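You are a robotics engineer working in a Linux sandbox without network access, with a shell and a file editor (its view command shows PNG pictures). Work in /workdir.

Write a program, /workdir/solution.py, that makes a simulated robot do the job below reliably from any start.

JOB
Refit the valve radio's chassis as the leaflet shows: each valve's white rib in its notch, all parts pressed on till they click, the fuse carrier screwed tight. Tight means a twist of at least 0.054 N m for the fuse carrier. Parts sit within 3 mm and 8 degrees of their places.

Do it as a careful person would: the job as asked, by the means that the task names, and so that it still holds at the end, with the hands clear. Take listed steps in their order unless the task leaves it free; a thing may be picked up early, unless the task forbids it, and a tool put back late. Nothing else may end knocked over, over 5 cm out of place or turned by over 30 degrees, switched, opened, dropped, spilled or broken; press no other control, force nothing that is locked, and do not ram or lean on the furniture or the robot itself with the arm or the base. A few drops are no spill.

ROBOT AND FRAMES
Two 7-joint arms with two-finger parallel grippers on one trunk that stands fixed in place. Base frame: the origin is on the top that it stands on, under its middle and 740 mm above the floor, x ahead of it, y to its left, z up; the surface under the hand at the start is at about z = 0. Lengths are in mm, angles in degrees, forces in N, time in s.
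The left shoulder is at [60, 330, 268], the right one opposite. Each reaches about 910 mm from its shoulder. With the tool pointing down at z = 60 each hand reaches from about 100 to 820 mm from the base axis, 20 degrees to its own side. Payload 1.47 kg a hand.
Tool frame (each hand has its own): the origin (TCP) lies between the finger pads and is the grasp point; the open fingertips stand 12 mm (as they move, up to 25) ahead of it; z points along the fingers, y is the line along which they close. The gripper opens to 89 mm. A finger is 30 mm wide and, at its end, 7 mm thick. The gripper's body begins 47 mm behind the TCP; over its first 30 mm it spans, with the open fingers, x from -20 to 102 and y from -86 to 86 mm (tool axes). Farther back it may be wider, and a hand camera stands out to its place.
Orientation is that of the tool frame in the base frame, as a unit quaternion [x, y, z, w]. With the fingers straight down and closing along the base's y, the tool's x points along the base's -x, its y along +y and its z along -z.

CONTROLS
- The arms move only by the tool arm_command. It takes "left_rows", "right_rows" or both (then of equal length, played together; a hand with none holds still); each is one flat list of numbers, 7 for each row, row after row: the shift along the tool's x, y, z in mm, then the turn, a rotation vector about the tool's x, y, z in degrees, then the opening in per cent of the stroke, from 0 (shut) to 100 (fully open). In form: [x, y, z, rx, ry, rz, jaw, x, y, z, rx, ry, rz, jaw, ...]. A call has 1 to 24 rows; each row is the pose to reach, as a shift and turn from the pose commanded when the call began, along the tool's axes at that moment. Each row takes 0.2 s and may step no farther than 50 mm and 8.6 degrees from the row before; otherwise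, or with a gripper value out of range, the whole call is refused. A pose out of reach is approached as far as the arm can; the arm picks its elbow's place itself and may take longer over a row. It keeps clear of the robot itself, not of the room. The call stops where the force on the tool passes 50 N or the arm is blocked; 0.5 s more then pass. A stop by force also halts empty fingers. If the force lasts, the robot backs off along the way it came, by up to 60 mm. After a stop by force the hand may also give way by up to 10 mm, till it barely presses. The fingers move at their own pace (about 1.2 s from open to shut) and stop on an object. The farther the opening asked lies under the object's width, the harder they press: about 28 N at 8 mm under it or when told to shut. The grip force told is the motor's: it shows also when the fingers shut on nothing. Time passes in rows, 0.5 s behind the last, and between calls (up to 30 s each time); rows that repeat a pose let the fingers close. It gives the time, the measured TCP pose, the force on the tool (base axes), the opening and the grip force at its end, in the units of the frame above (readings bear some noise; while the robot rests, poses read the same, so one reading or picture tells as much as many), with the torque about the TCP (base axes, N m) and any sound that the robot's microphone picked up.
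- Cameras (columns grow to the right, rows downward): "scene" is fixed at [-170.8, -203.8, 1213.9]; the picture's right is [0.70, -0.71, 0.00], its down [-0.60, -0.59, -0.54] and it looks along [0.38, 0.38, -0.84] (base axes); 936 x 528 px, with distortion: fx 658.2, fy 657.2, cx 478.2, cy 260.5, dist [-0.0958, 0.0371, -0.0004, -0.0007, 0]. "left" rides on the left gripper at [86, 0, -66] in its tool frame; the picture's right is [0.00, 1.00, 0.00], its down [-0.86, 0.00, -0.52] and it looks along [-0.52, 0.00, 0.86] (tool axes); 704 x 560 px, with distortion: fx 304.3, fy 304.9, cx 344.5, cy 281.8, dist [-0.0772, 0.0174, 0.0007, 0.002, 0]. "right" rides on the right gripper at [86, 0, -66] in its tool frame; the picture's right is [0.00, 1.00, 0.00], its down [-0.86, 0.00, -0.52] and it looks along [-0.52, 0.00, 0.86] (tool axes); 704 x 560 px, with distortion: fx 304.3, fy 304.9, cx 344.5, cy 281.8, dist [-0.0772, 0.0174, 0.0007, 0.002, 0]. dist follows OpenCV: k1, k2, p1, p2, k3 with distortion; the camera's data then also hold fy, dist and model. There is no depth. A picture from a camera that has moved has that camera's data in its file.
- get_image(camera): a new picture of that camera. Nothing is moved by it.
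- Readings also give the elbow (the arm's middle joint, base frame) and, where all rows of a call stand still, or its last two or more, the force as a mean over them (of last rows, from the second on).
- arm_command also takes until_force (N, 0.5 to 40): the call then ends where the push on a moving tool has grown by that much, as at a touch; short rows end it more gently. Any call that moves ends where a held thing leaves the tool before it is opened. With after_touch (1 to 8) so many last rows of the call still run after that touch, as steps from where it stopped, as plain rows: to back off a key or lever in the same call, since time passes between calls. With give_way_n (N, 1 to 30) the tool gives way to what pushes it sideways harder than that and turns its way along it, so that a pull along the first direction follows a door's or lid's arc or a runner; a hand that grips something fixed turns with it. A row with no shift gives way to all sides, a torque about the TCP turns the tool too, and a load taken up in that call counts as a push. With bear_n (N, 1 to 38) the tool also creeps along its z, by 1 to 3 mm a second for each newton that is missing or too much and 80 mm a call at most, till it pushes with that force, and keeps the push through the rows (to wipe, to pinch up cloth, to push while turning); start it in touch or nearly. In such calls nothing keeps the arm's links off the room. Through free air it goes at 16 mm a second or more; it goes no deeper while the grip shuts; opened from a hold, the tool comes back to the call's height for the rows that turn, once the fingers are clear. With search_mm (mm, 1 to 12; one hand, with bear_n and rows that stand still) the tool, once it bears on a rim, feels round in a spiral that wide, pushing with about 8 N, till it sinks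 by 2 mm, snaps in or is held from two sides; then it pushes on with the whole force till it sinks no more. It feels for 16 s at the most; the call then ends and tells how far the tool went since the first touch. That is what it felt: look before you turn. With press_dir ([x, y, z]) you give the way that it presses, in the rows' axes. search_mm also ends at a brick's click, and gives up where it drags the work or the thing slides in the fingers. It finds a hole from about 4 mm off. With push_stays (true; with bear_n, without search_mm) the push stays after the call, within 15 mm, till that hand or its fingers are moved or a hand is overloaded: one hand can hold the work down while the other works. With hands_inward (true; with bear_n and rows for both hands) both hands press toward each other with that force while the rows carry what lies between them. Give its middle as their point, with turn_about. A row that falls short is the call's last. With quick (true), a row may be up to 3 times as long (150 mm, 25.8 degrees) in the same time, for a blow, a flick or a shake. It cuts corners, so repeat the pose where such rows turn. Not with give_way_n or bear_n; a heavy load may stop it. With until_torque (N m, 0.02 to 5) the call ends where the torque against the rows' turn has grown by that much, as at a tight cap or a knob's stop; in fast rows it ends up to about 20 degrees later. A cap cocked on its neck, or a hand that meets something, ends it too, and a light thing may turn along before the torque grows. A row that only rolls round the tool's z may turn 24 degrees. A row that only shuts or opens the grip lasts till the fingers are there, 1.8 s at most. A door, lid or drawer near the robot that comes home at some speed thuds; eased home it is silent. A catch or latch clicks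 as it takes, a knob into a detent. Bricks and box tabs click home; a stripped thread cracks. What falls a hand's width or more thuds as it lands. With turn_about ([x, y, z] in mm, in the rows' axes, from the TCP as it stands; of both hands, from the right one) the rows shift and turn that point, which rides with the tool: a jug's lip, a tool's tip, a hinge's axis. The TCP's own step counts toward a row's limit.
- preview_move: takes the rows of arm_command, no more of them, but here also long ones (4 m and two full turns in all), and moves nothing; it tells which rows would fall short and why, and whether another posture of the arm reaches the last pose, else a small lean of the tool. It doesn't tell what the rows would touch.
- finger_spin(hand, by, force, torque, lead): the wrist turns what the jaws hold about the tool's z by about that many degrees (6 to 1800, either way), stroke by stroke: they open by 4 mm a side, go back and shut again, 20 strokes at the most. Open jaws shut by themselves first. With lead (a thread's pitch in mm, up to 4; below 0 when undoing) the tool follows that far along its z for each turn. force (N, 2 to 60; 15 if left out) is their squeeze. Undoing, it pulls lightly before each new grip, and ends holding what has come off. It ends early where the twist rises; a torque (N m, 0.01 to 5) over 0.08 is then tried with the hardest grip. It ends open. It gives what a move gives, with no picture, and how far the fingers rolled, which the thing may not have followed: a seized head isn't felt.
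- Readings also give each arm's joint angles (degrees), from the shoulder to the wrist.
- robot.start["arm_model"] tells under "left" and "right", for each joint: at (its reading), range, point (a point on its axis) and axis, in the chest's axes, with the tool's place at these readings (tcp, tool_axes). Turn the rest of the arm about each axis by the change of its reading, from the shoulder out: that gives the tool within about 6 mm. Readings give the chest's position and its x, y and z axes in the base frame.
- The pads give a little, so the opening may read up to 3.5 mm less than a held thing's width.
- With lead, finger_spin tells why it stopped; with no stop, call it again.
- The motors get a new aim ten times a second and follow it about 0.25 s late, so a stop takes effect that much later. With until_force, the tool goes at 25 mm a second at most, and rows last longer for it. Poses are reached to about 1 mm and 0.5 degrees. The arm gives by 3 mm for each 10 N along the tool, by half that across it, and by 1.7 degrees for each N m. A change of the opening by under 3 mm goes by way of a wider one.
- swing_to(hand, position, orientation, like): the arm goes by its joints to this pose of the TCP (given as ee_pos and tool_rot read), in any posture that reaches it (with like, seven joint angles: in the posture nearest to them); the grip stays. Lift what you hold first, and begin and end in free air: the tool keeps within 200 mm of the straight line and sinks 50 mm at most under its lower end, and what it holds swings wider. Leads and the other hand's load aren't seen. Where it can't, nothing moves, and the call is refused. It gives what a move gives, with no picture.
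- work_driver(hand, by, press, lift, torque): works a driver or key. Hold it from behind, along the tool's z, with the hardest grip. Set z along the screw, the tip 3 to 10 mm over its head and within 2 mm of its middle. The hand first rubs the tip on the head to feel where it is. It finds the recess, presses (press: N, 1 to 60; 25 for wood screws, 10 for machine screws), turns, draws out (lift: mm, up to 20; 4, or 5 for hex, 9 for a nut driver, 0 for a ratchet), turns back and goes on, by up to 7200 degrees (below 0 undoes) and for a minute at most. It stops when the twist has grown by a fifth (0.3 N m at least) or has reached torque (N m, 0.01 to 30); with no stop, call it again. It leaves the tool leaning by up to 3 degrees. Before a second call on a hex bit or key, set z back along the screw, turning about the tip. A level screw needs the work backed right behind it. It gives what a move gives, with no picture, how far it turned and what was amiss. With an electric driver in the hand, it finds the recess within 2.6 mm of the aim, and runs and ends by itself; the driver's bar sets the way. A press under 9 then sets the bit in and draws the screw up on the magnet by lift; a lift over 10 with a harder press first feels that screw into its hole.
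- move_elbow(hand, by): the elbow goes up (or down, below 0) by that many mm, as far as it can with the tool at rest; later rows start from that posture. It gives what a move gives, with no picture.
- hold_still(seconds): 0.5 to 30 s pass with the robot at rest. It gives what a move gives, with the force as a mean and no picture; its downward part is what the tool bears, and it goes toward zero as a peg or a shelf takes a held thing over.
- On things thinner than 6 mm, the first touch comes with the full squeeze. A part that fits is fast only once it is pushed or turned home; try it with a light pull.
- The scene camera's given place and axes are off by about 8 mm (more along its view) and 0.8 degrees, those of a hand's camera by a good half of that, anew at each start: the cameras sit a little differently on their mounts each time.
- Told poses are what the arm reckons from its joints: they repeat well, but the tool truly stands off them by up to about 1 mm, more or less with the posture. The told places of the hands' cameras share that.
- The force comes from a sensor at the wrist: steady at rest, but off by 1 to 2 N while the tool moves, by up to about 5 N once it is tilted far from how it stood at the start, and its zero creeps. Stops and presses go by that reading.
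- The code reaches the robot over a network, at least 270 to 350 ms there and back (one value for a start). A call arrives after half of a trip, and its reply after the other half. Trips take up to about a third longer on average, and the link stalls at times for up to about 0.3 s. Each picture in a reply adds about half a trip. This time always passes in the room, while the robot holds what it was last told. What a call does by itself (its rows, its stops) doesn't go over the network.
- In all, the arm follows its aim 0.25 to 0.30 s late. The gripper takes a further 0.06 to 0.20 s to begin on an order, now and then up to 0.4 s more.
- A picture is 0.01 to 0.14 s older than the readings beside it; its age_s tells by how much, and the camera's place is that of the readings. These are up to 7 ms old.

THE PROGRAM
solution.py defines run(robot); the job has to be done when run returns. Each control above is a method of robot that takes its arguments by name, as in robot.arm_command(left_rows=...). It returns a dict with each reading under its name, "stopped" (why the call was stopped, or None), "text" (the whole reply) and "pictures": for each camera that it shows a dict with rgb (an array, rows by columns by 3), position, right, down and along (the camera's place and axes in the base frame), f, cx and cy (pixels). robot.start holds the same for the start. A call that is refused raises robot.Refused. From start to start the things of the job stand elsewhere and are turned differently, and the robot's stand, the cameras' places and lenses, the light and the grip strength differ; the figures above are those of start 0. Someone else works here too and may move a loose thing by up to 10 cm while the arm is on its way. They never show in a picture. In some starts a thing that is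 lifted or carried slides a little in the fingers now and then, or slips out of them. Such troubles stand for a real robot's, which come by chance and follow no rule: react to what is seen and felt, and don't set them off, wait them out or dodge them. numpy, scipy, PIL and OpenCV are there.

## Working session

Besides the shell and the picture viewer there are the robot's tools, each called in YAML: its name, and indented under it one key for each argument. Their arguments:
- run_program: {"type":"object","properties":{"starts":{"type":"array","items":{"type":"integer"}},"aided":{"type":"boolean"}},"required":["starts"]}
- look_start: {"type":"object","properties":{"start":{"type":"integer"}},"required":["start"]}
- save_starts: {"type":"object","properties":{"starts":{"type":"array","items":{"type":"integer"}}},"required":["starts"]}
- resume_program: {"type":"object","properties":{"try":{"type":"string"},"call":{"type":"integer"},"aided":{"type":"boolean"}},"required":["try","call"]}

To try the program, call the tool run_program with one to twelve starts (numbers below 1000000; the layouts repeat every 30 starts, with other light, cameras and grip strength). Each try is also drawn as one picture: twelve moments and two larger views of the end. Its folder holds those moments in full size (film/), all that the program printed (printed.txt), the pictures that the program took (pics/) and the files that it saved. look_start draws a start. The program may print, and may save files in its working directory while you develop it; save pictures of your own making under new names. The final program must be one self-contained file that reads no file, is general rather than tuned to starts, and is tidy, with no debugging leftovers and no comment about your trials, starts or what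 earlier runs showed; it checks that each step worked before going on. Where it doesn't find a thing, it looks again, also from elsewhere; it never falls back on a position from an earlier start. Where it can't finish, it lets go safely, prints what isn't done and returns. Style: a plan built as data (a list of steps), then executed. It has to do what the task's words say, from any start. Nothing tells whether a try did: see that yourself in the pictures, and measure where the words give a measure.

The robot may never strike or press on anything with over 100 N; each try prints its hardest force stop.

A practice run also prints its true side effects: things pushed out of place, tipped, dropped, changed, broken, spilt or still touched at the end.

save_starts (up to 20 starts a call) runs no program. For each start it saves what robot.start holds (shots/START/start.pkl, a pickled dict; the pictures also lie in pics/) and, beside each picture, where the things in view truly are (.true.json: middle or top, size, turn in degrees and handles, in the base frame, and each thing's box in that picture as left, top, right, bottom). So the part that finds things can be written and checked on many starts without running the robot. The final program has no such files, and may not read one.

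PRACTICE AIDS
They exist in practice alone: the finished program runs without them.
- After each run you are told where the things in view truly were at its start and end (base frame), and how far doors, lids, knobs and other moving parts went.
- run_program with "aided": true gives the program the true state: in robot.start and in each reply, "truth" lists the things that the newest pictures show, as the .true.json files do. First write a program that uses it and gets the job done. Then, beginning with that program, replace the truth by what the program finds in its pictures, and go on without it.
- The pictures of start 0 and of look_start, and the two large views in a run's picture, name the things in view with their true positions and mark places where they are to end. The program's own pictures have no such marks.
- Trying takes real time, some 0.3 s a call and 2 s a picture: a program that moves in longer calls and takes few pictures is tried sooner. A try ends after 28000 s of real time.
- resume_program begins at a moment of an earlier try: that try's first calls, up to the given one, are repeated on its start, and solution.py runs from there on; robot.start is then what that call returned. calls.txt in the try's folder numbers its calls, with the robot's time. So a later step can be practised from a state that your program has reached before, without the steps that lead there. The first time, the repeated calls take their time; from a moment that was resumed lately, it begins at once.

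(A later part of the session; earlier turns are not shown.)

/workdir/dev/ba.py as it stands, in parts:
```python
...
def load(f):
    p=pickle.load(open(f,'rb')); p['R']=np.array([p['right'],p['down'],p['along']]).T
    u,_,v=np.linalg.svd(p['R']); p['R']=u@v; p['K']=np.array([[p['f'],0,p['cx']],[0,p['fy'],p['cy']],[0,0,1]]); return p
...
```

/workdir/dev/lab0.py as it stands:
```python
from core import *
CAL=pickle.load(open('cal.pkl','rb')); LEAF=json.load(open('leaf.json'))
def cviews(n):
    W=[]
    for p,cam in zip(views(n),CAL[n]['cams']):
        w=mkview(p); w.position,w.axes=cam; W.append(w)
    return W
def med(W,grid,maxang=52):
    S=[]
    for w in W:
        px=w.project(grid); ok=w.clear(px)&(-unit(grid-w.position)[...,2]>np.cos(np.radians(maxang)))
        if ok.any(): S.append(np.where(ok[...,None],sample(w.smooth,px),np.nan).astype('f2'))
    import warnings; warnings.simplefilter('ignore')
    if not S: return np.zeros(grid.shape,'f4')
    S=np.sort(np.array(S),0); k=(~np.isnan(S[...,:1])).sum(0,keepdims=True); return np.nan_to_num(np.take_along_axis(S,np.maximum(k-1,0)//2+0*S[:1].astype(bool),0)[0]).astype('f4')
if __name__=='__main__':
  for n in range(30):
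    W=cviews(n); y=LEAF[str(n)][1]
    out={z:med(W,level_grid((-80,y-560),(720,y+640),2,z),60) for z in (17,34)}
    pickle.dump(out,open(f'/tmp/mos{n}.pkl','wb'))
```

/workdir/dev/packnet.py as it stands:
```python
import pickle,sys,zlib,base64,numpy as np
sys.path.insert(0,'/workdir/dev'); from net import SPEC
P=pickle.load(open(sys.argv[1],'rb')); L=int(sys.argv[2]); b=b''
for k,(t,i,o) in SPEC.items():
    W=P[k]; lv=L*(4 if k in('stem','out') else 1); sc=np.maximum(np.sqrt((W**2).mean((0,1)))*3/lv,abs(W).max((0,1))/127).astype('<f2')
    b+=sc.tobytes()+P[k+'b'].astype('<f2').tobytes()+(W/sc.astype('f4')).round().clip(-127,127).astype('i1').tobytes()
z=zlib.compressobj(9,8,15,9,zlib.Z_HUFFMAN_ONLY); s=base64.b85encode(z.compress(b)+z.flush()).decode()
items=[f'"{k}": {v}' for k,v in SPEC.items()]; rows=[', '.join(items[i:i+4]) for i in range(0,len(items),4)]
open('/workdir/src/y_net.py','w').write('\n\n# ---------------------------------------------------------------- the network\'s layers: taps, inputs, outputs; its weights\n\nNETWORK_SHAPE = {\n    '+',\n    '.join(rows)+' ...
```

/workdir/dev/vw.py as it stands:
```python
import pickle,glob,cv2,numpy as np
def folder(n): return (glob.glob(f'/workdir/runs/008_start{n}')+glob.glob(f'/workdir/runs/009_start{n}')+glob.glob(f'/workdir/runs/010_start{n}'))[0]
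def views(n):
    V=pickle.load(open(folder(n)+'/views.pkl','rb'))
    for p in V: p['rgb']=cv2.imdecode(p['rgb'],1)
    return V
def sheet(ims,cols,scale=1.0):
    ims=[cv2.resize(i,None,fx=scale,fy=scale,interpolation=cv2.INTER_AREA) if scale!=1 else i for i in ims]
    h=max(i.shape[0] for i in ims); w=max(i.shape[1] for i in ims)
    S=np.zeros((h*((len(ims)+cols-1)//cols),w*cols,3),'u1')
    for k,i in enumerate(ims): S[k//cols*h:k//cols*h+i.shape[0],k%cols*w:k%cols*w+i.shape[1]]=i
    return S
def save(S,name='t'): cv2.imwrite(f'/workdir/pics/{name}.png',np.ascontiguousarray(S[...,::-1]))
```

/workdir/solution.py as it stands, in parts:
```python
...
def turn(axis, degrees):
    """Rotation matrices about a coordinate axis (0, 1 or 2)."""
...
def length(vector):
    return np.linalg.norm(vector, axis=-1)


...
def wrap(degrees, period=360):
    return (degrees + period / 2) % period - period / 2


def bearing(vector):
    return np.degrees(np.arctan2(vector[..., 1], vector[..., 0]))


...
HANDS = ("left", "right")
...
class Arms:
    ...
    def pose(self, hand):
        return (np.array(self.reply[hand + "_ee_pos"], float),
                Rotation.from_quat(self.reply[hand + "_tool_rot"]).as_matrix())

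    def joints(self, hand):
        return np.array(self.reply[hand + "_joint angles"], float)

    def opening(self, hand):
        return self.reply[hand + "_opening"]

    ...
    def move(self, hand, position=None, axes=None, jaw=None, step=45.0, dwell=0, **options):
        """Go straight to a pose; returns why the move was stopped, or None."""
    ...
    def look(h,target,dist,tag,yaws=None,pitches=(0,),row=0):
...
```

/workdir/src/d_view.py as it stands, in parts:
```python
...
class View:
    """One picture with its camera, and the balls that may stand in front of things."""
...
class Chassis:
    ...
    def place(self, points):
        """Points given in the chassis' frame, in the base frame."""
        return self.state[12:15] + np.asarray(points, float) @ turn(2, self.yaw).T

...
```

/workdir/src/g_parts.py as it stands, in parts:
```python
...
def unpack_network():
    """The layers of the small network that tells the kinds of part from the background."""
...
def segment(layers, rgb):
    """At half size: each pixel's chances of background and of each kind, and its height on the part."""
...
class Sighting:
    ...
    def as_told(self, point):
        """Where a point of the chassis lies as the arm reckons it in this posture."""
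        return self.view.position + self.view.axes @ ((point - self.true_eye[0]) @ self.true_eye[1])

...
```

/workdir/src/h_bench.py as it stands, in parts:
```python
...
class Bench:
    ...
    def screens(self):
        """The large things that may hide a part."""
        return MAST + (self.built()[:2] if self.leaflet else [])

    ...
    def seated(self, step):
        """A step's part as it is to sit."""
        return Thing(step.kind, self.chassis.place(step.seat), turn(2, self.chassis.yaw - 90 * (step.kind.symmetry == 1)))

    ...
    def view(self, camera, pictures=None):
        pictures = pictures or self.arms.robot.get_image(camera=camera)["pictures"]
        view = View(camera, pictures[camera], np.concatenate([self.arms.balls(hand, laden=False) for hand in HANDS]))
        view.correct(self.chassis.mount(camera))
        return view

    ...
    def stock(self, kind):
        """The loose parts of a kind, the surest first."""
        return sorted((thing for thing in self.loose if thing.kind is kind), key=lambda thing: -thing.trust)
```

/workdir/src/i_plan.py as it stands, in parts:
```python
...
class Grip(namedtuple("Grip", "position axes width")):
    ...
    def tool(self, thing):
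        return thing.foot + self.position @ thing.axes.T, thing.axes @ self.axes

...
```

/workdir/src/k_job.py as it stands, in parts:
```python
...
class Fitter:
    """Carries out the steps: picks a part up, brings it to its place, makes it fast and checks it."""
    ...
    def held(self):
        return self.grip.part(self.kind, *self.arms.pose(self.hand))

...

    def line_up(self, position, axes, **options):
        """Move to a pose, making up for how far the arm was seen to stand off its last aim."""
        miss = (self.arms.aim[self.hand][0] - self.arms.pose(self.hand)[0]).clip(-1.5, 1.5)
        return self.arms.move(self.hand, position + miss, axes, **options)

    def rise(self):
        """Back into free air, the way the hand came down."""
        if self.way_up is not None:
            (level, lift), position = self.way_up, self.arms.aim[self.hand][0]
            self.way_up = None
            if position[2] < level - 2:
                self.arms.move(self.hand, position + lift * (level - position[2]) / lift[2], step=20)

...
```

```bash
cd /workdir/dev; python3 - <<'EOF'
from vw import *
V=views(1)
for p in V:
    T=p['truth']; T=T['things'] if isinstance(T,dict) else T
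    r=[t for t in T if 'red' in t['name']]
    if r: print(type(p['truth']),len(T),r[0],T[0],[t['name'] for t in T]); break
EOF
cd ..; python3 - <<'EOF'
s=open('src/k_job.py').read()
old=s[s.index('    def line_up('):s.index('    def rise(')]
new='''    def line_up(self, position, axes, **options):
        """Move to a pose, making up for how far the arm stands off its last aim."""
        (aimed_at, aimed_along), (at, along) = self.arms.aim[self.hand], self.arms.pose(self.hand)
        return self.arms.move(self.hand, position + aimed_at - at, axes @ along.T @ aimed_along, **options)

'''
s=s.replace(old,new); open('src/k_job.py','w').write(s)
EOF
cat > dev/harness.py <<'EOF'


# ================================================================ DEV HARNESS
import os, pickle, time
np.set_printoptions(precision=1, suppress=True, linewidth=200, floatmode='fixed')
LOG = open('log.txt', 'w'); REC = open('rec.pkl', 'wb')
def log(*a): print(*a, file=LOG, flush=True)
class Spy:
    def __init__(s, r): s.r = r; s.start = r.start; s.Refused = r.Refused; s.n = 0; s.truth = r.start.get('truth'); s.t = 0
    def __getattr__(s, name):
        def f(**kw):
            try: o = getattr(s.r, name)(**kw)
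            except s.r.Refused as e: log('   REFUSED', name, str(e)[:150]); s.n += REFUSALS_COUNT; raise
            s.n += 1
            if name == 'get_image': s.truth = o.get('truth'); s.pic = {k: v for k, v in o['pictures'][kw['camera']].items() if k != 'rgb'}; return o
            h = kw.get('hand') or ('left' if 'left_rows' in kw else 'right'); s.t = o['time']
            ex = [l[:110] for l in o['text'].split('\n') if l and not re.match(r'(time|left_|right_|chest|head pan|(left|right) joints allow|stopped in|truth)', l)]
            rows = kw.get(h + '_rows')
            log('  ', s.n, name[:5], h[0], o['time'], {k: v for k, v in kw.items() if not k.endswith('rows') and k not in ('position', 'orientation', 'like', 'hand', 'press_dir')} or '', np.array(o[h + '_ee_pos']), 'F', np.array(o[h + '_wrist_force']), 'Mz', o[h + '_moment'][2], 'o', o[h + '_opening'], o[h + '_finger_force'], re.sub(r'.*hand\): ', '', o['stopped'] or '')[:50], *ex)
            return o
        return f
REFUSALS_COUNT = 1
def truths(spy):
    T = spy.truth; T = (T['things'] if isinstance(T, dict) else T) or []
    return T
def true_near(spy, kind, middle):
    c = [t for t in truths(spy) if kind.name.endswith(t['name'].replace(' wave', ''))]
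    return min(c, key=lambda t: length(np.array(t['centre']) - middle)) if c else None
def describe(spy, thing, frame=np.eye(3)):
    t = true_near(spy, thing.kind, thing.middle)
    if t is None: return 'no truth'
    y = '' if not thing.kind.symmetry else 'yaw %.1f' % wrap(t['yaw'] - 90 * (thing.kind.symmetry == 1) - bearing(thing.axes[:, 0]), 360 / thing.kind.symmetry)
    return '%s %s tilt %s' % ((np.array(t['centre']) - thing.middle) @ frame, y, t.get('tilt'))
def instrument(F):
    spy, b = F.robot, F.bench; look = b.look; F.target = None
    def look2(hand, *a, **k):
        t0 = time.process_time(); s = look(hand, *a, **k); A = F.arms; extra = ''; R = A.pose(hand)[1]; R = turn(2, bearing(R[:, 1]) - 90)
        if F.grip: extra = 'held true-est(tool) ' + describe(spy, F.held(), R)
        elif F.target is not None: extra = 'target true-est ' + describe(spy, F.target, R) + ' doubt %.1f trust %.1f%s' % (F.target.doubt, F.target.trust, '' if F.target.seen == b.looks else ' UNSEEN')
        log('  ', spy.n, 'look', hand[0], 'chassis %d/%d' % (s.chassis_found, s.chassis_due), s.as_told(b.chassis.place((0, 0, 45))) - b.chassis.place((0, 0, 45)) if s.chassis_found else '', extra, 'cpu %.1f' % (time.process_time() - t0))
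        pickle.dump(dict(call=spy.n, hand=hand, pic=spy.pic, truth=truths(spy), joints={h: A.joints(h) for h in HANDS}, opening={h: A.opening(h) for h in HANDS}, tcp=A.pose(hand), eye=s.true_eye, told_eye=(s.view.position, s.view.axes), found=s.chassis_found, state=b.chassis.state.copy(), leaflet=b.leaflet,
                         fitted=[(KINDS.index(st.kind), st.seat) for st in b.fitted], held=F.grip and (KINDS.index(F.kind), F.held().foot, F.held().axes), loose=[(KINDS.index(t.kind), t.foot, t.axes, t.trust, t.doubt, t.seen == b.looks) for t in b.loose], phase=F.phase), REC); REC.flush()
        return s
    b.look = look2; F.phase = 'survey'
    def wrapm(name, before):
        m = getattr(F, name)
        def g(*a, **k):
            F.phase = name; before(*a, **k)
            try: return m(*a, **k)
            except Trouble as e: log('TROUBLE', e); raise
            finally: F.target = None; F.phase = 'other'
        setattr(F, name, g)
    def bp(thing, hand, grip, stop): F.target = thing; log('== pick', thing.kind.name, hand, thing.foot, 'pitch %.0f' % np.degrees(np.arccos(min(1, -grip.axes[2, 2]))), 'cost %.0f' % stop.cost, 'standing' if thing.standing else 'LYING')
    def bf(step): F.target = b.seated(step); log('== fit', step.kind.name, F.target.foot, 'tcp z %.1f' % F.grip.tool(F.target)[0][2])
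    wrapm('pick', bp); wrapm('fit', bf); wrapm('set_down', lambda *a: log('== set down'))
    sv = F.scout.survey
    def survey():
        sv(); log('SURVEY', spy.t, 'chassis', b.chassis.state[12:], 'leaflet', np.array(b.leaflet), 'edges', b.edges, b.edge_found, 'stock', ''.join(str(len(b.stock(k))) for k in KINDS), 'cpu %.0f' % time.process_time())
    F.scout.survey = survey
_init, _run = Fitter.__init__, run
def _init2(self, robot): _init(self, robot); instrument(self)
Fitter.__init__ = _init2
def run(robot):
    spy = Spy(robot)
    try: _run(spy)
    finally: print('time', spy.t, 'cpu %.0f' % time.process_time()); log('END', spy.t)
EOF
cat > dev/build.sh <<'EOF'
#!/bin/bash
# build.sh [dev extra.py]
cd /workdir; cat src/[a-y]_*.py > solution.py
if [ "$1" = dev ]; then cat dev/harness.py $2 >> solution.py; fi
python3 -m py_compile solution.py && wc -c solution.py
EOF
chmod +x dev/build.sh; cp dev/w2.pkl /tmp/w2.pkl; python3 dev/packnet.py /tmp/w2.pkl 12; dev/build.sh dev; sed -n '/^def run/,/^$/p' src/x_plan.py
```

```text
<class 'list'> 16 {'name': 'red valve', 'centre': [170.0, 408.0, 14.0], 'size': [29.0, 30.0, 76.0], 'yaw': 129.0, 'tilt': 90, 'foot_top_z': [-7.0, 35.0]} {'name': 'radio chassis', 'centre': [340.0, 100.0, 48.0], 'size': [350.0, 215.0, 95.0], 'yaw': -90.0, 'tilt': 0, 'foot_top_z': [0.0, 95.0]} ['radio chassis', 'red valve', 'screening can', 'gold valve', 'screening can', 'blue valve', 'screening can', 'square filter can', 'square filter can', 'black valve', 'silver valve', 'orange capacitor', 'orange capacitor', 'fuse carrier', 'white voltage link', 'green wave coil']
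44554
144693 solution.py
def run(robot):
    fitter = Fitter(robot)
    fitter.scout.survey()
    for step in PLAN:
        if not fitter.carry_out(step):
            print("not done:", step.kind.name)
    for hand in HANDS:
        fitter.scout.park(hand)
```

run_program:
  starts: [8,25]
  aided: true

```text
start 8: the program ran to its end; ended at 1542 s after 779 calls; force stops 0; side effects: none; picture: runs/011_start8/film.png
truly, at the start (base frame, mm): radio chassis middle [340.0, 100.0, 48.0], turned -90.0 degrees; red valve middle [293.0, 430.0, 38.0], turned 174.0 degrees; screening can middle [359.0, -261.0, 32.0], turned -98.0 degrees; gold valve middle [379.0, 432.0, 38.0], turned 170.0 degrees; screening can middle [182.0, -162.0, 32.0], turned 18.0 degrees; blue valve middle [484.0, 206.0, 38.0], turned -177.0 degrees; screening can middle [107.0, -38.0, 32.0], turned -116.0 degrees; square filter can middle [334.0, -128.0, 26.0], turned -30.0 degrees; square filter can middle [545.0, -222.0, 26.0], turned 165.0 degrees; black valve middle [102.0, 110.0, 48.0], turned 68.0 degrees; silver valve middle [381.0, 337.0, 46.0], turned 80.0 degrees; orange capacitor middle [437.0, -117.0, 29.0], turned -93.0 degrees; orange capacitor middle [644.0, -211.0, 29.0], turned 90.0 degrees; fuse carrier middle [468.0, 408.0, 14.0], turned -42.0 degrees; white voltage link middle [200.0, -83.0, 12.0], turned -73.0 degrees; green wave coil middle [292.0, 494.0, 18.0], turned 98.0 degrees
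truly, at the end (base frame, mm): radio chassis middle [339.0, 100.0, 48.0], turned -90.0 degrees; red valve middle [351.0, 235.0, 83.0], turned -89.0 degrees; screening can middle [352.0, -5.0, 77.0], turned -37.0 degrees; gold valve middle [351.0, 115.0, 83.0], turned -85.0 degrees; screening can middle [351.0, 115.0, 77.0], turned -42.0 degrees; blue valve middle [420.0, -150.0, 38.0], turned 135.0 degrees; screening can middle [352.0, 234.0, 77.0], turned -116.0 degrees; square filter can middle [351.0, 175.0, 71.0], turned 0.0 degrees; square filter can middle [352.0, 55.0, 71.0], turned -180.0 degrees; black valve middle [414.0, 235.0, 93.0], turned -95.0 degrees; silver valve middle [414.0, 172.0, 91.0], turned -87.0 degrees; orange capacitor middle [415.0, 113.0, 75.0], turned -33.0 degrees; orange capacitor middle [414.0, 54.0, 75.0], turned 120.0 degrees; fuse carrier middle [270.0, -211.0, 14.0], turned -72.0 degrees; white voltage link middle [200.0, -83.0, 12.0], turned -73.0 degrees; green wave coil middle [277.0, 248.0, 63.0], turned 66.0 degrees
brown knob: the brown knob is not seen where it was
yellow coil: the yellow coil is not seen where it was
yellow coil: the yellow coil is not seen where it was
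green coil: the green coil is not seen where it was
green coil: the green coil is not seen where it was
green coil: the green coil is not seen where it was
green coil: the green coil is not seen where it was
fuse carrier: the fuse carrier is not seen where it was
fuse carrier: the fuse carrier is not seen where it was
fuse carrier: the fuse carrier is not seen where it was
fuse carrier: the fuse carrier is not seen where it was
fuse carrier: the fuse carrier is not seen where it was
fuse carrier: the fuse carrier is not seen where it was
fuse carrier: the fuse carrier is not seen where it was
not done: fuse carrier
white voltage link: the white voltage link is not seen where it was
white voltage link: no hand can get at the white voltage link
white voltage link: no hand can get at the white voltage link
white voltage link: no hand can get at the white voltage link
white voltage link: no hand can get at the white voltage link
white voltage link: no hand can get at the white voltage link
white voltage link: no hand can get at the white voltage link
white voltage link: no hand can get at the white voltage link
not done: white voltage link
orange capacitor: the orange capacitor does not click home
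not done: blue valve
silver valve: the silver valve is not seen where it was
black valve: the black valve does not click home
time 1541.5 cpu 175

start 25: the program ran to its end; ended at 1243 s after 665 calls; force stops 0; side effects: none; picture: runs/011_start25/film.png
truly, at the start (base frame, mm): radio chassis middle [340.0, 250.0, 48.0], turned -90.0 degrees; red valve middle [339.0, 716.0, 38.0], turned -18.0 degrees; screening can middle [311.0, -22.0, 32.0], turned 12.0 degrees; gold valve middle [124.0, 621.0, 38.0], turned -20.0 degrees; screening can middle [114.0, -44.0, 32.0], turned 83.0 degrees; blue valve middle [460.0, 506.0, 38.0], turned 24.0 degrees; screening can middle [249.0, -128.0, 32.0], turned 89.0 degrees; square filter can middle [556.0, -93.0, 26.0], turned -89.0 degrees; square filter can middle [309.0, 34.0, 26.0], turned 78.0 degrees; black valve middle [341.0, 572.0, 48.0], turned 143.0 degrees; silver valve middle [254.0, 732.0, 46.0], turned -175.0 degrees; orange capacitor middle [409.0, 36.0, 29.0], turned -27.0 degrees; orange capacitor middle [371.0, -85.0, 29.0], turned -174.0 degrees; fuse carrier middle [366.0, 463.0, 14.0], turned 25.0 degrees; white voltage link middle [468.0, -3.0, 12.0], turned -159.0 degrees; green wave coil middle [165.0, 248.0, 18.0], turned 70.0 degrees
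truly, at the end (base frame, mm): radio chassis middle [339.0, 251.0, 48.0], turned -90.0 degrees; red valve middle [351.0, 385.0, 83.0], turned -88.0 degrees; screening can middle [351.0, 386.0, 77.0], turned 87.0 degrees; gold valve middle [351.0, 266.0, 83.0], turned -96.0 degrees; screening can middle [351.0, 266.0, 77.0], turned 98.0 degrees; blue valve middle [351.0, 145.0, 83.0], turned -85.0 degrees; screening can middle [351.0, 146.0, 77.0], turned 150.0 degrees; square filter can middle [351.0, 206.0, 71.0], turned -90.0 degrees; square filter can middle [351.0, 326.0, 71.0], turned 89.0 degrees; black valve middle [414.0, 385.0, 93.0], turned -91.0 degrees; silver valve middle [414.0, 322.0, 91.0], turned -95.0 degrees; orange capacitor middle [413.0, 263.0, 74.0], turned -11.0 degrees; orange capacitor middle [414.0, 206.0, 75.0], turned -128.0 degrees; white voltage link middle [415.0, 141.0, 95.0], turned -90.0 degrees; green wave coil middle [277.0, 399.0, 63.0], turned 146.0 degrees; yellow wave coil middle [277.0, 354.0, 63.0], turned -113.0 degrees
brown knob: the brown knob is not seen where it was
brown knob: the brown knob is not seen where it was
brown knob: the brown knob is not seen where it was
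yellow coil: the yellow coil is not seen where it was
fuse carrier: the fuse carrier is not seen where it was
fuse carrier: the fuse carrier is not seen where it was
fuse carrier: the fuse carrier is not seen where it was
fuse carrier: the fuse carrier is not seen where it was
fuse carrier: the fuse carrier is not seen where it was
fuse carrier: the fuse carrier is not seen where it was
fuse carrier: the fuse carrier is not seen where it was
fuse carrier: the fuse carrier is not seen where it was
not done: fuse carrier
white voltage link: things round the white voltage link are not as they were
orange capacitor: the orange capacitor does not click home
gold valve: things round the gold valve are not as they were
gold valve: things round the gold valve are not as they were
silver valve: the silver valve is not seen where it was
silver valve: the silver valve is not seen where it was
silver valve: the silver valve does not click home
black valve: the black valve does not click home
time 1242.5 cpu 112
```

```bash
cd /workdir/runs/011_start25; grep -n "SURVEY" log.txt; grep -c . log.txt; awk '/SURVEY/{f=1} f' log.txt | sed -n 2,62p | cut -c1-210
```

```text
57:SURVEY 147.0 chassis [340.7 250.1  -0.1 270.0] leaflet [519.0 249.0   0.0] edges [731.0 833.0] True stock 311111221111131 cpu 18
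750
== pick brown knob left [ 94.9 226.0   0.0] pitch 30 cost 31 standing
   60 swing l 150.9  [463.1 185.6 305.5] F [ 0.4 -0.3  0.5] Mz 0.0 o 88.7 0.1 
   61 swing l 152.9  [ 97.1 218.8 165.4] F [ 0.4 -1.2  1.4] Mz 0.0 o 88.7 0.1 
   62 arm_c l 156.0  [ 96.4 219.4 165.5] F [ 0.5 -1.0  1.4] Mz 0.02 o 37.7 0.0 
   63 look l chassis 86/100 [-0.8  0.3  0.4] target true-est no truth doubt 0.6 trust 4.0 cpu 0.2
   64 arm_c l 159.4  [ 97.4 219.4  55.6] F [ 0.3 -1.0  1.6] Mz 0.0 o 37.7 0.0 
   65 look l chassis 0/23  target true-est no truth doubt 0.8 trust 4.0 UNSEEN cpu 0.2
TROUBLE the brown knob is not seen where it was
   66 arm_c l 162.1  [ 96.4 219.5 165.7] F [ 0.5 -1.2  1.2] Mz 0.01 o 37.7 0.0 
== pick brown knob left [159.0 122.9   0.0] pitch 0 cost 29 standing
   67 swing l 164.1  [159.0 123.4 160.8] F [ 0.4 -0.2  0.5] Mz -0.01 o 37.7 0.1 
   68 arm_c l 165.6  [159.1 123.0 161.1] F [ 0.3 -0.2  0.5] Mz 0.0 o 37.7 0.1 
   69 look l chassis 178/207 [-0.1  0.6  0.3] target true-est no truth doubt 0.7 trust 4.0 cpu 0.3
   70 arm_c l 169.0  [158.9 123.0  53.0] F [ 0.5 -0.2  0.4] Mz 0.01 o 37.7 0.1 
   71 look l chassis 40/54 [-0.4  0.0  0.2] target true-est no truth doubt 0.5 trust 4.0 cpu 0.3
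   72 arm_c l 171.6 {'until_force': 4} [159.2 122.7  29.1] F [0.3 0.0 0.6] Mz 0.0 o 37.7 0.1 
   73 arm_c l 173.1  [159.2 122.6  29.3] F [0.5 0.0 1.1] Mz 0.0 o 27.5 23.9 
   74 look l chassis 0/19  held true-est(tool) [-247.8 -124.5   -0.2]  tilt 0 cpu 0.2
   75 arm_c l 175.9  [160.0 123.0 161.3] F [ 0.3 -0.5  0.1] Mz 0.0 o 27.5 23.5 
== fit brown knob [260.5 245.3  47.7] tcp z 76.8
   76 swing l 177.9  [260.8 245.9 161.1] F [ 0.0 -0.3  0.0] Mz -0.01 o 27.5 23.9 
   77 look l chassis 207/231 [-0.2  0.9  0.3] held true-est(tool) no truth cpu 0.5
   78 arm_c l 180.8  [259.4 245.7  95.1] F [0.6 0.1 0.2] Mz 0.0 o 27.5 24.1 
   79 look l chassis 135/163 [-0.2  0.8  0.4] held true-est(tool) [-56.0 300.3 -66.0]  tilt 0 cpu 0.3
   80 arm_c l 182.8  [260.1 246.5  94.7] F [ 0.4 -0.3  0.3] Mz 0.0 o 27.5 23.7 
   81 arm_c l 184.4 {'until_force': 4} [260.4 246.1  88.4] F [ 0.2 -0.9  0.3] Mz 0.0 o 27.5 24.0 the force on the tool changed by as much as was as
   82 arm_c l 189.2 {'bear_n': 8, 'search_mm': 3} [258.9 244.9  77.3] F [ 0.2 -0.7  1.0] Mz -0.04 o 27.5 23.9 it sank and bears again, or is held from two sides the left tool went since the first touch: [-1.9, 
   83 arm_c l 190.5  [258.8 244.9  77.2] F [ 0.3 -0.1  0.5] Mz 0.0 o 37.7 0.1 
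   84 arm_c l 192.3  [258.3 244.9 160.7] F [0.2 0.2 0.4] Mz 0.0 o 37.7 0.0 
   85 look l chassis 201/231 [-0.2  0.7  0.4] target true-est no truth doubt 0.0 trust 0.0 UNSEEN cpu 0.5
== pick brown knob left [ 94.7 226.4   0.0] pitch 30 cost 33 standing
   86 swing l 195.7  [ 99.8 221.6 165.5] F [ 0.3 -1.1  1.4] Mz -0.05 o 37.7 0.1 
   87 arm_c l 197.2  [100.0 221.5 165.4] F [ 0.6 -1.2  1.5] Mz -0.04 o 37.7 0.0 
   88 look l chassis 0/17  target true-est no truth doubt 0.6 trust 4.0 cpu 0.2
   89 arm_c l 200.4  [ 99.4 222.1  56.0] F [ 0.4 -1.0  1.6] Mz -0.02 o 37.7 0.0 
   90 look l chassis 0/0  target true-est no truth doubt 0.8 trust 4.0 UNSEEN cpu 0.4
TROUBLE the brown knob is not seen where it was
   91 arm_c l 203.3  [ 99.4 222.2 165.6] F [ 0.3 -1.1  1.5] Mz -0.04 o 37.7 0.1 
== pick brown knob left [392.5 -28.6   0.0] pitch 0 cost 26 standing
   92 swing l 205.6  [392.5 -28.5 161.0] F [0.2 0.1 0.4] Mz 0.01 o 37.7 0.1 
   93 arm_c l 207.1  [392.6 -28.9 161.3] F [ 0.3 -0.1  0.6] Mz 0.01 o 37.7 0.0 
   94 look l chassis 119/135 [0.2 0.3 0.4] target true-est no truth doubt 0.7 trust 4.0 cpu 0.5
   95 arm_c l 210.6  [391.7 -28.7  53.0] F [ 0.1 -0.2  0.5] Mz 0.0 o 37.7 0.1 
   96 look l chassis 0/23  target true-est [-0.5  0.6  0.0]  tilt 0 doubt 0.4 trust 4.0 cpu 0.5
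   97 arm_c l 213.4 {'until_force': 4} [391.9 -29.6  29.1] F [ 0.3 -0.2  0.3] Mz 0.0 o 37.7 0.0 
   98 arm_c l 214.9  [391.5 -29.6  29.0] F [ 0.1 -0.2  0.7] Mz 0.01 o 27.5 24.4 
   99 look l chassis 0/0  held true-est(tool) [-0.4 -0.4  0.1]  tilt 0 cpu 0.3
   100 arm_c l 217.8  [391.5 -29.4 160.9] F [0.2 0.0 0.1] Mz 0.0 o 27.5 23.7 
== fit brown knob [260.3 181.5  47.6] tcp z 76.7
   101 swing l 220.0  [260.6 181.8 160.2] F [ 0.2 -0.4  0.4] Mz 0.0 o 27.5 24.0 
   102 look l chassis 209/252 [-0.3  0.7  0.1] held true-est(tool) no truth cpu 0.6
   103 arm_c l 223.0  [259.9 182.0  95.4] F [ 0.2 -0.2  0.4] Mz 0.01 o 27.5 24.3 
   104 look l chassis 135/177 [0.0 0.9 0.2] held true-est(tool) no truth cpu 0.6
   105 arm_c l 225.3  [260.0 181.9  94.4] F [ 0.3 -0.2  0.6] Mz 0.01 o 27.5 23.6 
   106 arm_c l 226.9 {'until_force': 4} [260.8 182.3  88.1] F [-0.5 -0.2  0.8] Mz 0.01 o 27.5 23.7 the force on the tool changed by as much as was as
   107 arm_c l 233.0 {'bear_n': 8, 'search_mm': 3} [258.9 181.7  76.7] F [ 0.4 -0.7  1.2] Mz 0.02 o 27.5 23.2 it sank and bears again, or is held from two sides the left tool went since the first touch: [-2.4, 
   108 arm_c l 234.5  [258.9 181.7  76.6] F [ 0.4 -0.1  0.8] Mz 0.0 o 38.1 0.1 
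   109 arm_c l 236.3  [258.6 181.8 161.0] F [0.0 0.1 0.5] Mz 0.0 o 38.1 0.0 
   110 look l chassis 199/250 [-0.0  0.6 -0.0] target true-est no truth doubt 0.0 trust 0.0 UNSEEN cpu 0.5
== pick brown knob left [ 95.5 226.0   0.0] pitch 30 cost 34 standing
   111 swing l 240.0  [ 93.9 219.6 165.5] F [ 0.6 -0.8  1.0] Mz 0.05 o 38.1 0.2 
```

View /workdir/runs/011_start25/film.png

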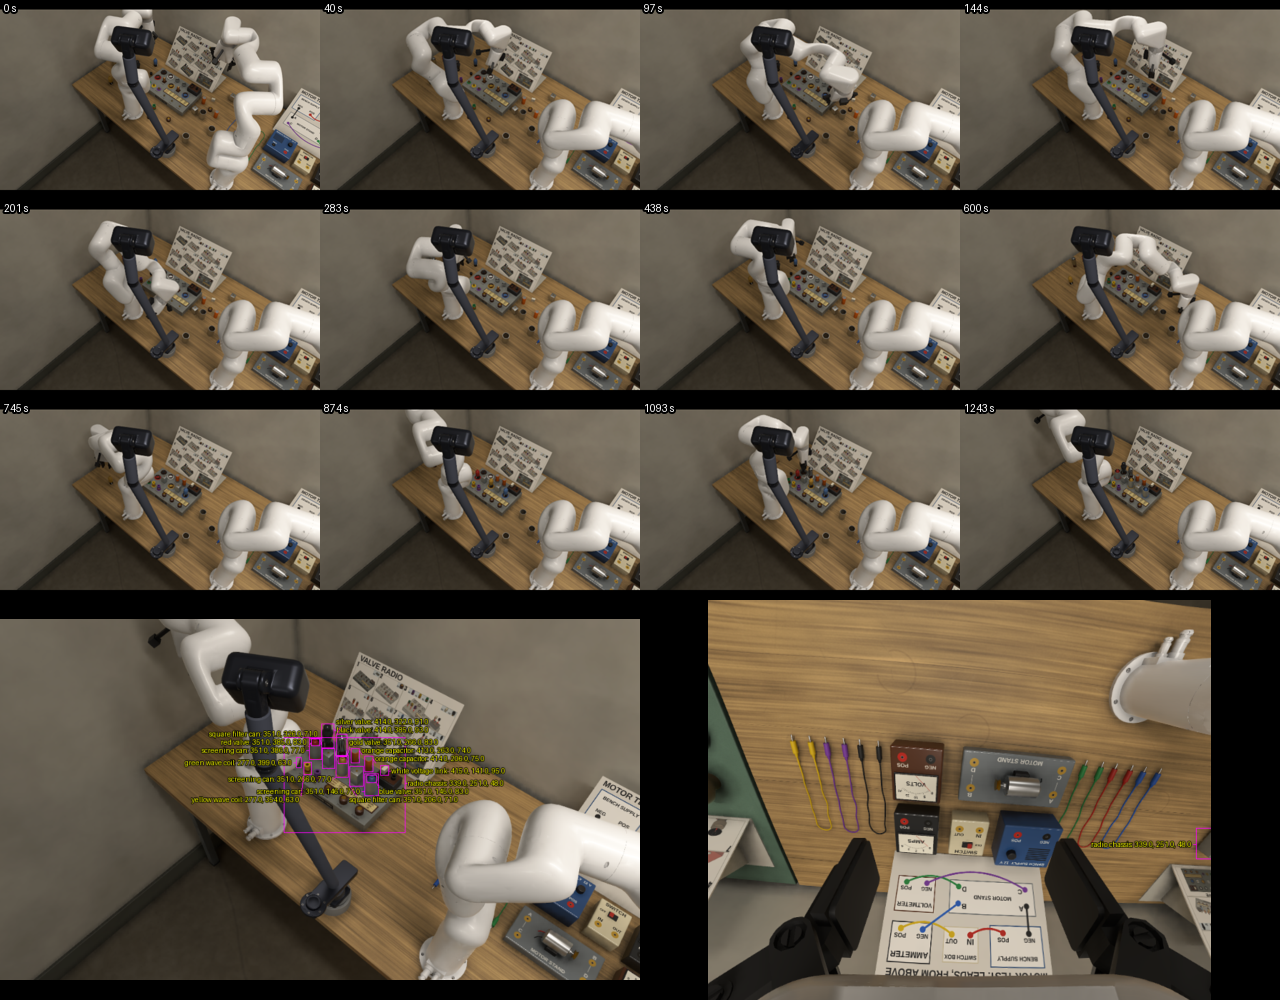

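```bash
cd /workdir/runs/011_start25; awk '/== fit/{f=1} /== pick|== set/{f=0} f' log.txt | grep -v "swing\|cpu\| 0.0 $\| 0.1 $" | sed -e 's/the force on the tool changed.*asked for/FORCE/; s/the force on the tool changed by as much as was as/FORCE/; s/it sank and bears again, or is held from two sides the left tool went since the first touch/SANK/; s/arm_c l [0-9.]*//; s/Mz [-0-9.]* //; s/.until_force.: /uf/; s/.search_mm.: /s/; s/.bear_n.: /b/' | grep "==\|{\|TROU" | sed -n 9,90p | cut -c1-150
```

```text
   133  {b8, s3} [269.8 117.0  80.5] F [ 0.4 -1.8  1.2] o 27.9 24.0 SANK: [-0.2, -0.4, -1.0] heard: snap
== fit purple coil [278.5 308.7  45.1] tcp z 82.6
   151  {uf4} [279.3 308.7  83.0] F [ 1.8 -1.3  0.0] o 22.1 24.2 FORCE heard: snap
== fit yellow coil [278.5 353.8  45.0] tcp z 86.7
   175  {uf4} [281.2 356.4  86.8] F [ 2.1  0.3 -2.9] o 21.8 23.7 FORCE heard: snap
== fit green coil [278.6 398.9  45.1] tcp z 87.9
   193  {uf4} [285.7 399.9 103.8] F [ 0.3 -0.4  0.6] o 21.8 24.1 FORCE
   194  {b8, s3} [284.7 398.4  88.0] F [-0.2 -0.8  1.3] o 21.8 24.1 SANK: [-0.2, -0.4, -0.7] heard: snap
== fit white voltage link [416.1 141.9  82.0] tcp z 117.4
   268  {uf4} [416.0 141.5 125.2] F [-0.5  0.1  1.1] o 13.9 23.6 FORCE
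   269  {b8, s3} [414.8 140.9 118.2] F [0.0 0.2 0.6] o 13.9 23.5 SANK: [-2.2, -0.3, -6.5] heard: snap
== fit orange capacitor [415.3 262.9  45.0] tcp z 93.0
   288  {uf4} [415.0 262.4 102.5] F [ 0.4 -0.1 -0.6] o 24.8 23.6 FORCE
   289  {b8, s3} [413.4 262.8  92.5] F [0.2 0.1 0.6] o 24.8 23.9 SANK: [-1.8, 0.5, -6.5] heard: snap
== fit orange capacitor [415.2 206.0  45.0] tcp z 93.1
   307  {uf4} [415.3 205.3 103.9] F [-0.6  0.4  0.1] o 24.8 23.9 FORCE
   308  {b8, s3} [414.5 206.1  98.8] F [ 0.5 -0.1  0.8] o 24.8 23.5 SANK: [-1.0, 0.6, -5.2]
   309  {b8} [414.6 206.1  98.5] F [-3.2  1.3  7.8] o 24.8 24.1 
   310  {b12} [414.6 206.0  97.6] F [-5.0  1.8 11.7] o 24.8 23.6 
TROUBLE the orange capacitor does not click home
== fit orange capacitor [415.2 206.0  45.0] tcp z 93.4
   333  {uf4} [414.5 206.1 100.5] F [ 1.6 -0.2 -4.0] o 24.8 23.9 FORCE
   334  {b8, s3} [414.4 206.8  94.1] F [-0.3 -1.4 -1.0] o 24.8 23.8 SANK: [-0.2, 0.6, -5.2] heard: snap
== fit square filter can [352.4 326.1  45.0] tcp z 87.6
   352  {uf4} [351.9 326.3  88.3] F [ 1.2 -0.4 -2.6] o 30.9 23.9 FORCE heard: snap
== fit square filter can [352.2 206.1  45.0] tcp z 87.3
   370  {uf4} [351.9 205.5  93.0] F [-0.6 -0.3  0.9] o 30.9 23.7 FORCE
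   371  {b8, s3} [351.4 206.4  87.8] F [ 0.2 -0.3  0.5] o 30.9 23.9 SANK: [-0.8, 0.8, -4.8] heard: snap
== fit blue valve [352.1 146.1  45.0] tcp z 97.5
   389  {uf4} [352.0 145.4  97.8] F [ 1.1 -2.6 -0.9] o 28.6 24.0 FORCE heard: snap
== fit gold valve [352.3 266.1  45.0] tcp z 96.8
   419  {uf4} [352.5 265.8  97.3] F [ 5.8 -0.5 -3.7] o 28.9 23.7 FORCE heard: snap
== fit red valve [352.4 386.1  45.0] tcp z 97.5
   439  {uf4} [352.7 386.3  97.7] F [ 2.9 -0.4 -2.7] o 28.9 24.5 FORCE heard: snap
== fit silver valve [415.3 323.0  45.0] tcp z 104.9
   528  {uf4} [414.9 323.4 114.1] F [ 0.3 -1.1  0.4] o 32.6 24.3 FORCE
   529  {b8, s3} [416.5 319.6 112.0] F [ 5.3 -1.4  7.5] o 32.6 24.2  the left tool went since the first touch: [0.8, -3.7, -2.1]
   530  {b8} [416.6 319.6 112.0] F [ 5.8 -1.1  7.1] o 32.6 23.6 
   531  {b12} [416.8 319.5 111.9] F [ 4.1 -1.3 11.4] o 32.6 23.8 
TROUBLE the silver valve does not click home
== fit silver valve [415.3 323.1  44.9] tcp z 105.3
   558  {uf4} [414.6 323.5 114.3] F [-0.6 -1.0  0.5] o 32.3 23.9 FORCE
   559  {b8, s3} [413.4 322.6 105.7] F [ 0.4  0.0 -0.1] o 32.3 23.3 SANK: [-0.4, -0.9, -0.8] heard: snap
== fit black valve [415.3 386.1  44.9] tcp z 115.7
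   577  {uf4} [414.9 386.4 125.0] F [0.4 0.2 0.2] o 40.5 23.0 FORCE
   578  {b8, s3} [414.4 392.2 120.1] F [-2.9 -1.5  9.2] o 40.5 22.2  the left tool went since the first touch: [-1.7, 5.5, -4.6]
   579  {b8} [414.5 392.2 120.0] F [-2.2 -0.8  7.3] o 40.5 22.2 
   580  {b12} [416.1 393.7 118.5] F [-0.4  1.5 10.0] o 40.1 21.9 
TROUBLE the black valve does not click home
== fit black valve [415.3 386.1  44.9] tcp z 115.4
   605  {uf4} [414.1 385.8 115.8] F [-0.7 -2.2 -0.9] o 40.5 23.1 FORCE heard: snap
== fit screening can [352.3 386.2  44.9] tcp z 104.6
   624  {uf4} [350.3 386.5 104.7] F [-1.9  1.6 -1.2] o 39.1 24.0 FORCE heard: snap
== fit screening can [352.1 266.2  44.9] tcp z 105.3
   642  {uf4} [351.5 265.5 106.2] F [ 0.1 -2.3 -1.6] o 38.8 23.7 FORCE heard: snap
== fit screening can [351.9 146.2  44.9] tcp z 104.5
   660  {uf4} [351.0 145.5 105.4] F [ 1.1 -2.0 -1.1] o 38.1 23.6 FORCE heard: snap
```

```bash
cd /workdir/dev; cat > rec.py <<'EOF'
from labels import *
def records(run):
    f=open(f'/workdir/runs/{run}/rec.pkl','rb'); R=[]
    while True:
        try: R.append(pickle.load(f))
        except (EOFError,pickle.UnpicklingError): break
    files=sorted(glob.glob(f'/workdir/runs/{run}/pics/*.png'),key=lambda x:int(os.path.basename(x).split('_')[0])); idx={}
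    for x in files:
        if not os.path.exists(x[:-4]+'.json'): continue
        j=json.load(open(x[:-4]+'.json')); idx.setdefault(os.path.basename(x).split('_')[1][:-4],[]).append((np.array(j['position']),int(os.path.basename(x).split('_')[0]),x))
    for r in R:
        c=[(abs(k-r['call']),x) for p,k,x in idx[r['hand']] if length(p-r['pic']['position'])<.3]; r['file']=min(c)[1] if c else None
    return [r for r in R if r['file']]
def rview(r,true=False):
    p=dict(r['pic']); p['rgb']=cv2.imread(r['file'])[...,::-1].copy(); w=View(r['hand'],p,screens(r)); w.position,w.axes=r['eye'] if true else r['told_eye']; return w
PAL=np.array([(0,0,0),(150,90,40),(200,0,255),(255,255,0),(0,255,0),(255,255,255),(255,150,150),(255,128,0),(0,255,255),(0,80,255),(200,160,0),(255,0,0),(170,170,200),(255,0,160),(0,160,130),(120,200,80)],'u1')
def shown(w,layers,crop=(slice(170,470),slice(200,500))):
    ch,h=segment(layers,w.rgb); L=cv2.resize(ch.argmax(-1).astype('u1'),None,fx=2,fy=2,interpolation=0); a=(w.rgb*1.4).clip(0,255).astype('u1'); b=a//2; b[L>0]=PAL[L[L>0]]; return [a[crop],b[crop]]
if __name__=='__main__':
    layers=unpack_network(); R=records(sys.argv[1]); ims=[]
    for c in map(int,sys.argv[2:]):
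        r=[r for r in R if r['call']==c][0]; ims+=shown(rview(r),layers)
    save(sheet(ims,6))
EOF
grep "UNSEEN" ../runs/011_start25/log.txt | grep -v "trust 0.0" | cut -c1-120 | head -20; python3 rec.py 011_start25 65 90 71 74 79 $(grep "UNSEEN" ../runs/011_start25/log.txt | grep -v "trust 0.0" | awk '{print $1}' | sed -n '4p;5p;6p;13p') 576 623 527
```

```text
   65 look l chassis 0/23  target true-est no truth doubt 0.8 trust 4.0 UNSEEN cpu 0.2
   90 look l chassis 0/0  target true-est no truth doubt 0.8 trust 4.0 UNSEEN cpu 0.4
   115 look l chassis 0/24  target true-est no truth doubt 0.8 trust 4.0 UNSEEN cpu 0.2
   159 look l chassis 0/22  target true-est [-1.4  0.4  0.0]  tilt 0 doubt 1.2 trust 4.0 UNSEEN cpu 0.5
   202 look l chassis 66/89 [-0.3  0.8  0.2] target true-est [1.0 1.5 0.0]  tilt 0 doubt 1.0 trust -1.8 UNSEEN cpu 0.6
   213 look l chassis 74/97 [-0.0  0.4  0.1] target true-est [-1.5  0.0  0.0]  tilt 0 doubt 1.1 trust 2.0 UNSEEN cpu 0.5
   219 look l chassis 74/88 [0.0 0.6 0.2] target true-est [-1.0  0.6  0.0]  tilt 0 doubt 1.0 trust 2.6 UNSEEN cpu 0.5
   225 look l chassis 73/97 [-0.4  0.6  0.3] target true-est [-0.5  1.2  0.0]  tilt 0 doubt 1.1 trust 3.2 UNSEEN cpu 0.5
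   231 look l chassis 79/104 [-0.1  0.5  0.3] target true-est [0.2 1.3 0.0]  tilt 0 doubt 1.0 trust 3.8 UNSEEN cpu 0.6
   237 look l chassis 72/90 [0.1 0.4 0.2] target true-est [1.0 1.4 0.0]  tilt 0 doubt 1.0 trust 4.0 UNSEEN cpu 0.4
   243 look l chassis 86/121 [0.3 0.7 0.3] target true-est [1.1 0.8 0.0]  tilt 0 doubt 1.3 trust 4.0 UNSEEN cpu 0.5
   249 look l chassis 0/62  target true-est [-0.4 -0.2  0.0]  tilt 0 doubt 1.5 trust -0.7 UNSEEN cpu 0.4
   459 look l chassis 0/0  target true-est [1.0 1.9 0.0] yaw 95.0 tilt 0 doubt 0.9 trust 4.0 UNSEEN cpu 0.4
   479 look l chassis 0/28  target true-est [1.4 0.8 0.0] yaw 95.0 tilt 0 doubt 0.9 trust 4.0 UNSEEN cpu 0.6Traceback (most recent call last):
  File "/workdir/dev/rec.py", line 22, in <module>
    r=[r for r in R if r['call']==c][0]; ims+=shown(rview(r),layers)
      ~~~~~~~~~~~~~~~~~~~~~~~~~~~~~~^^^
IndexError: list index out of range
```

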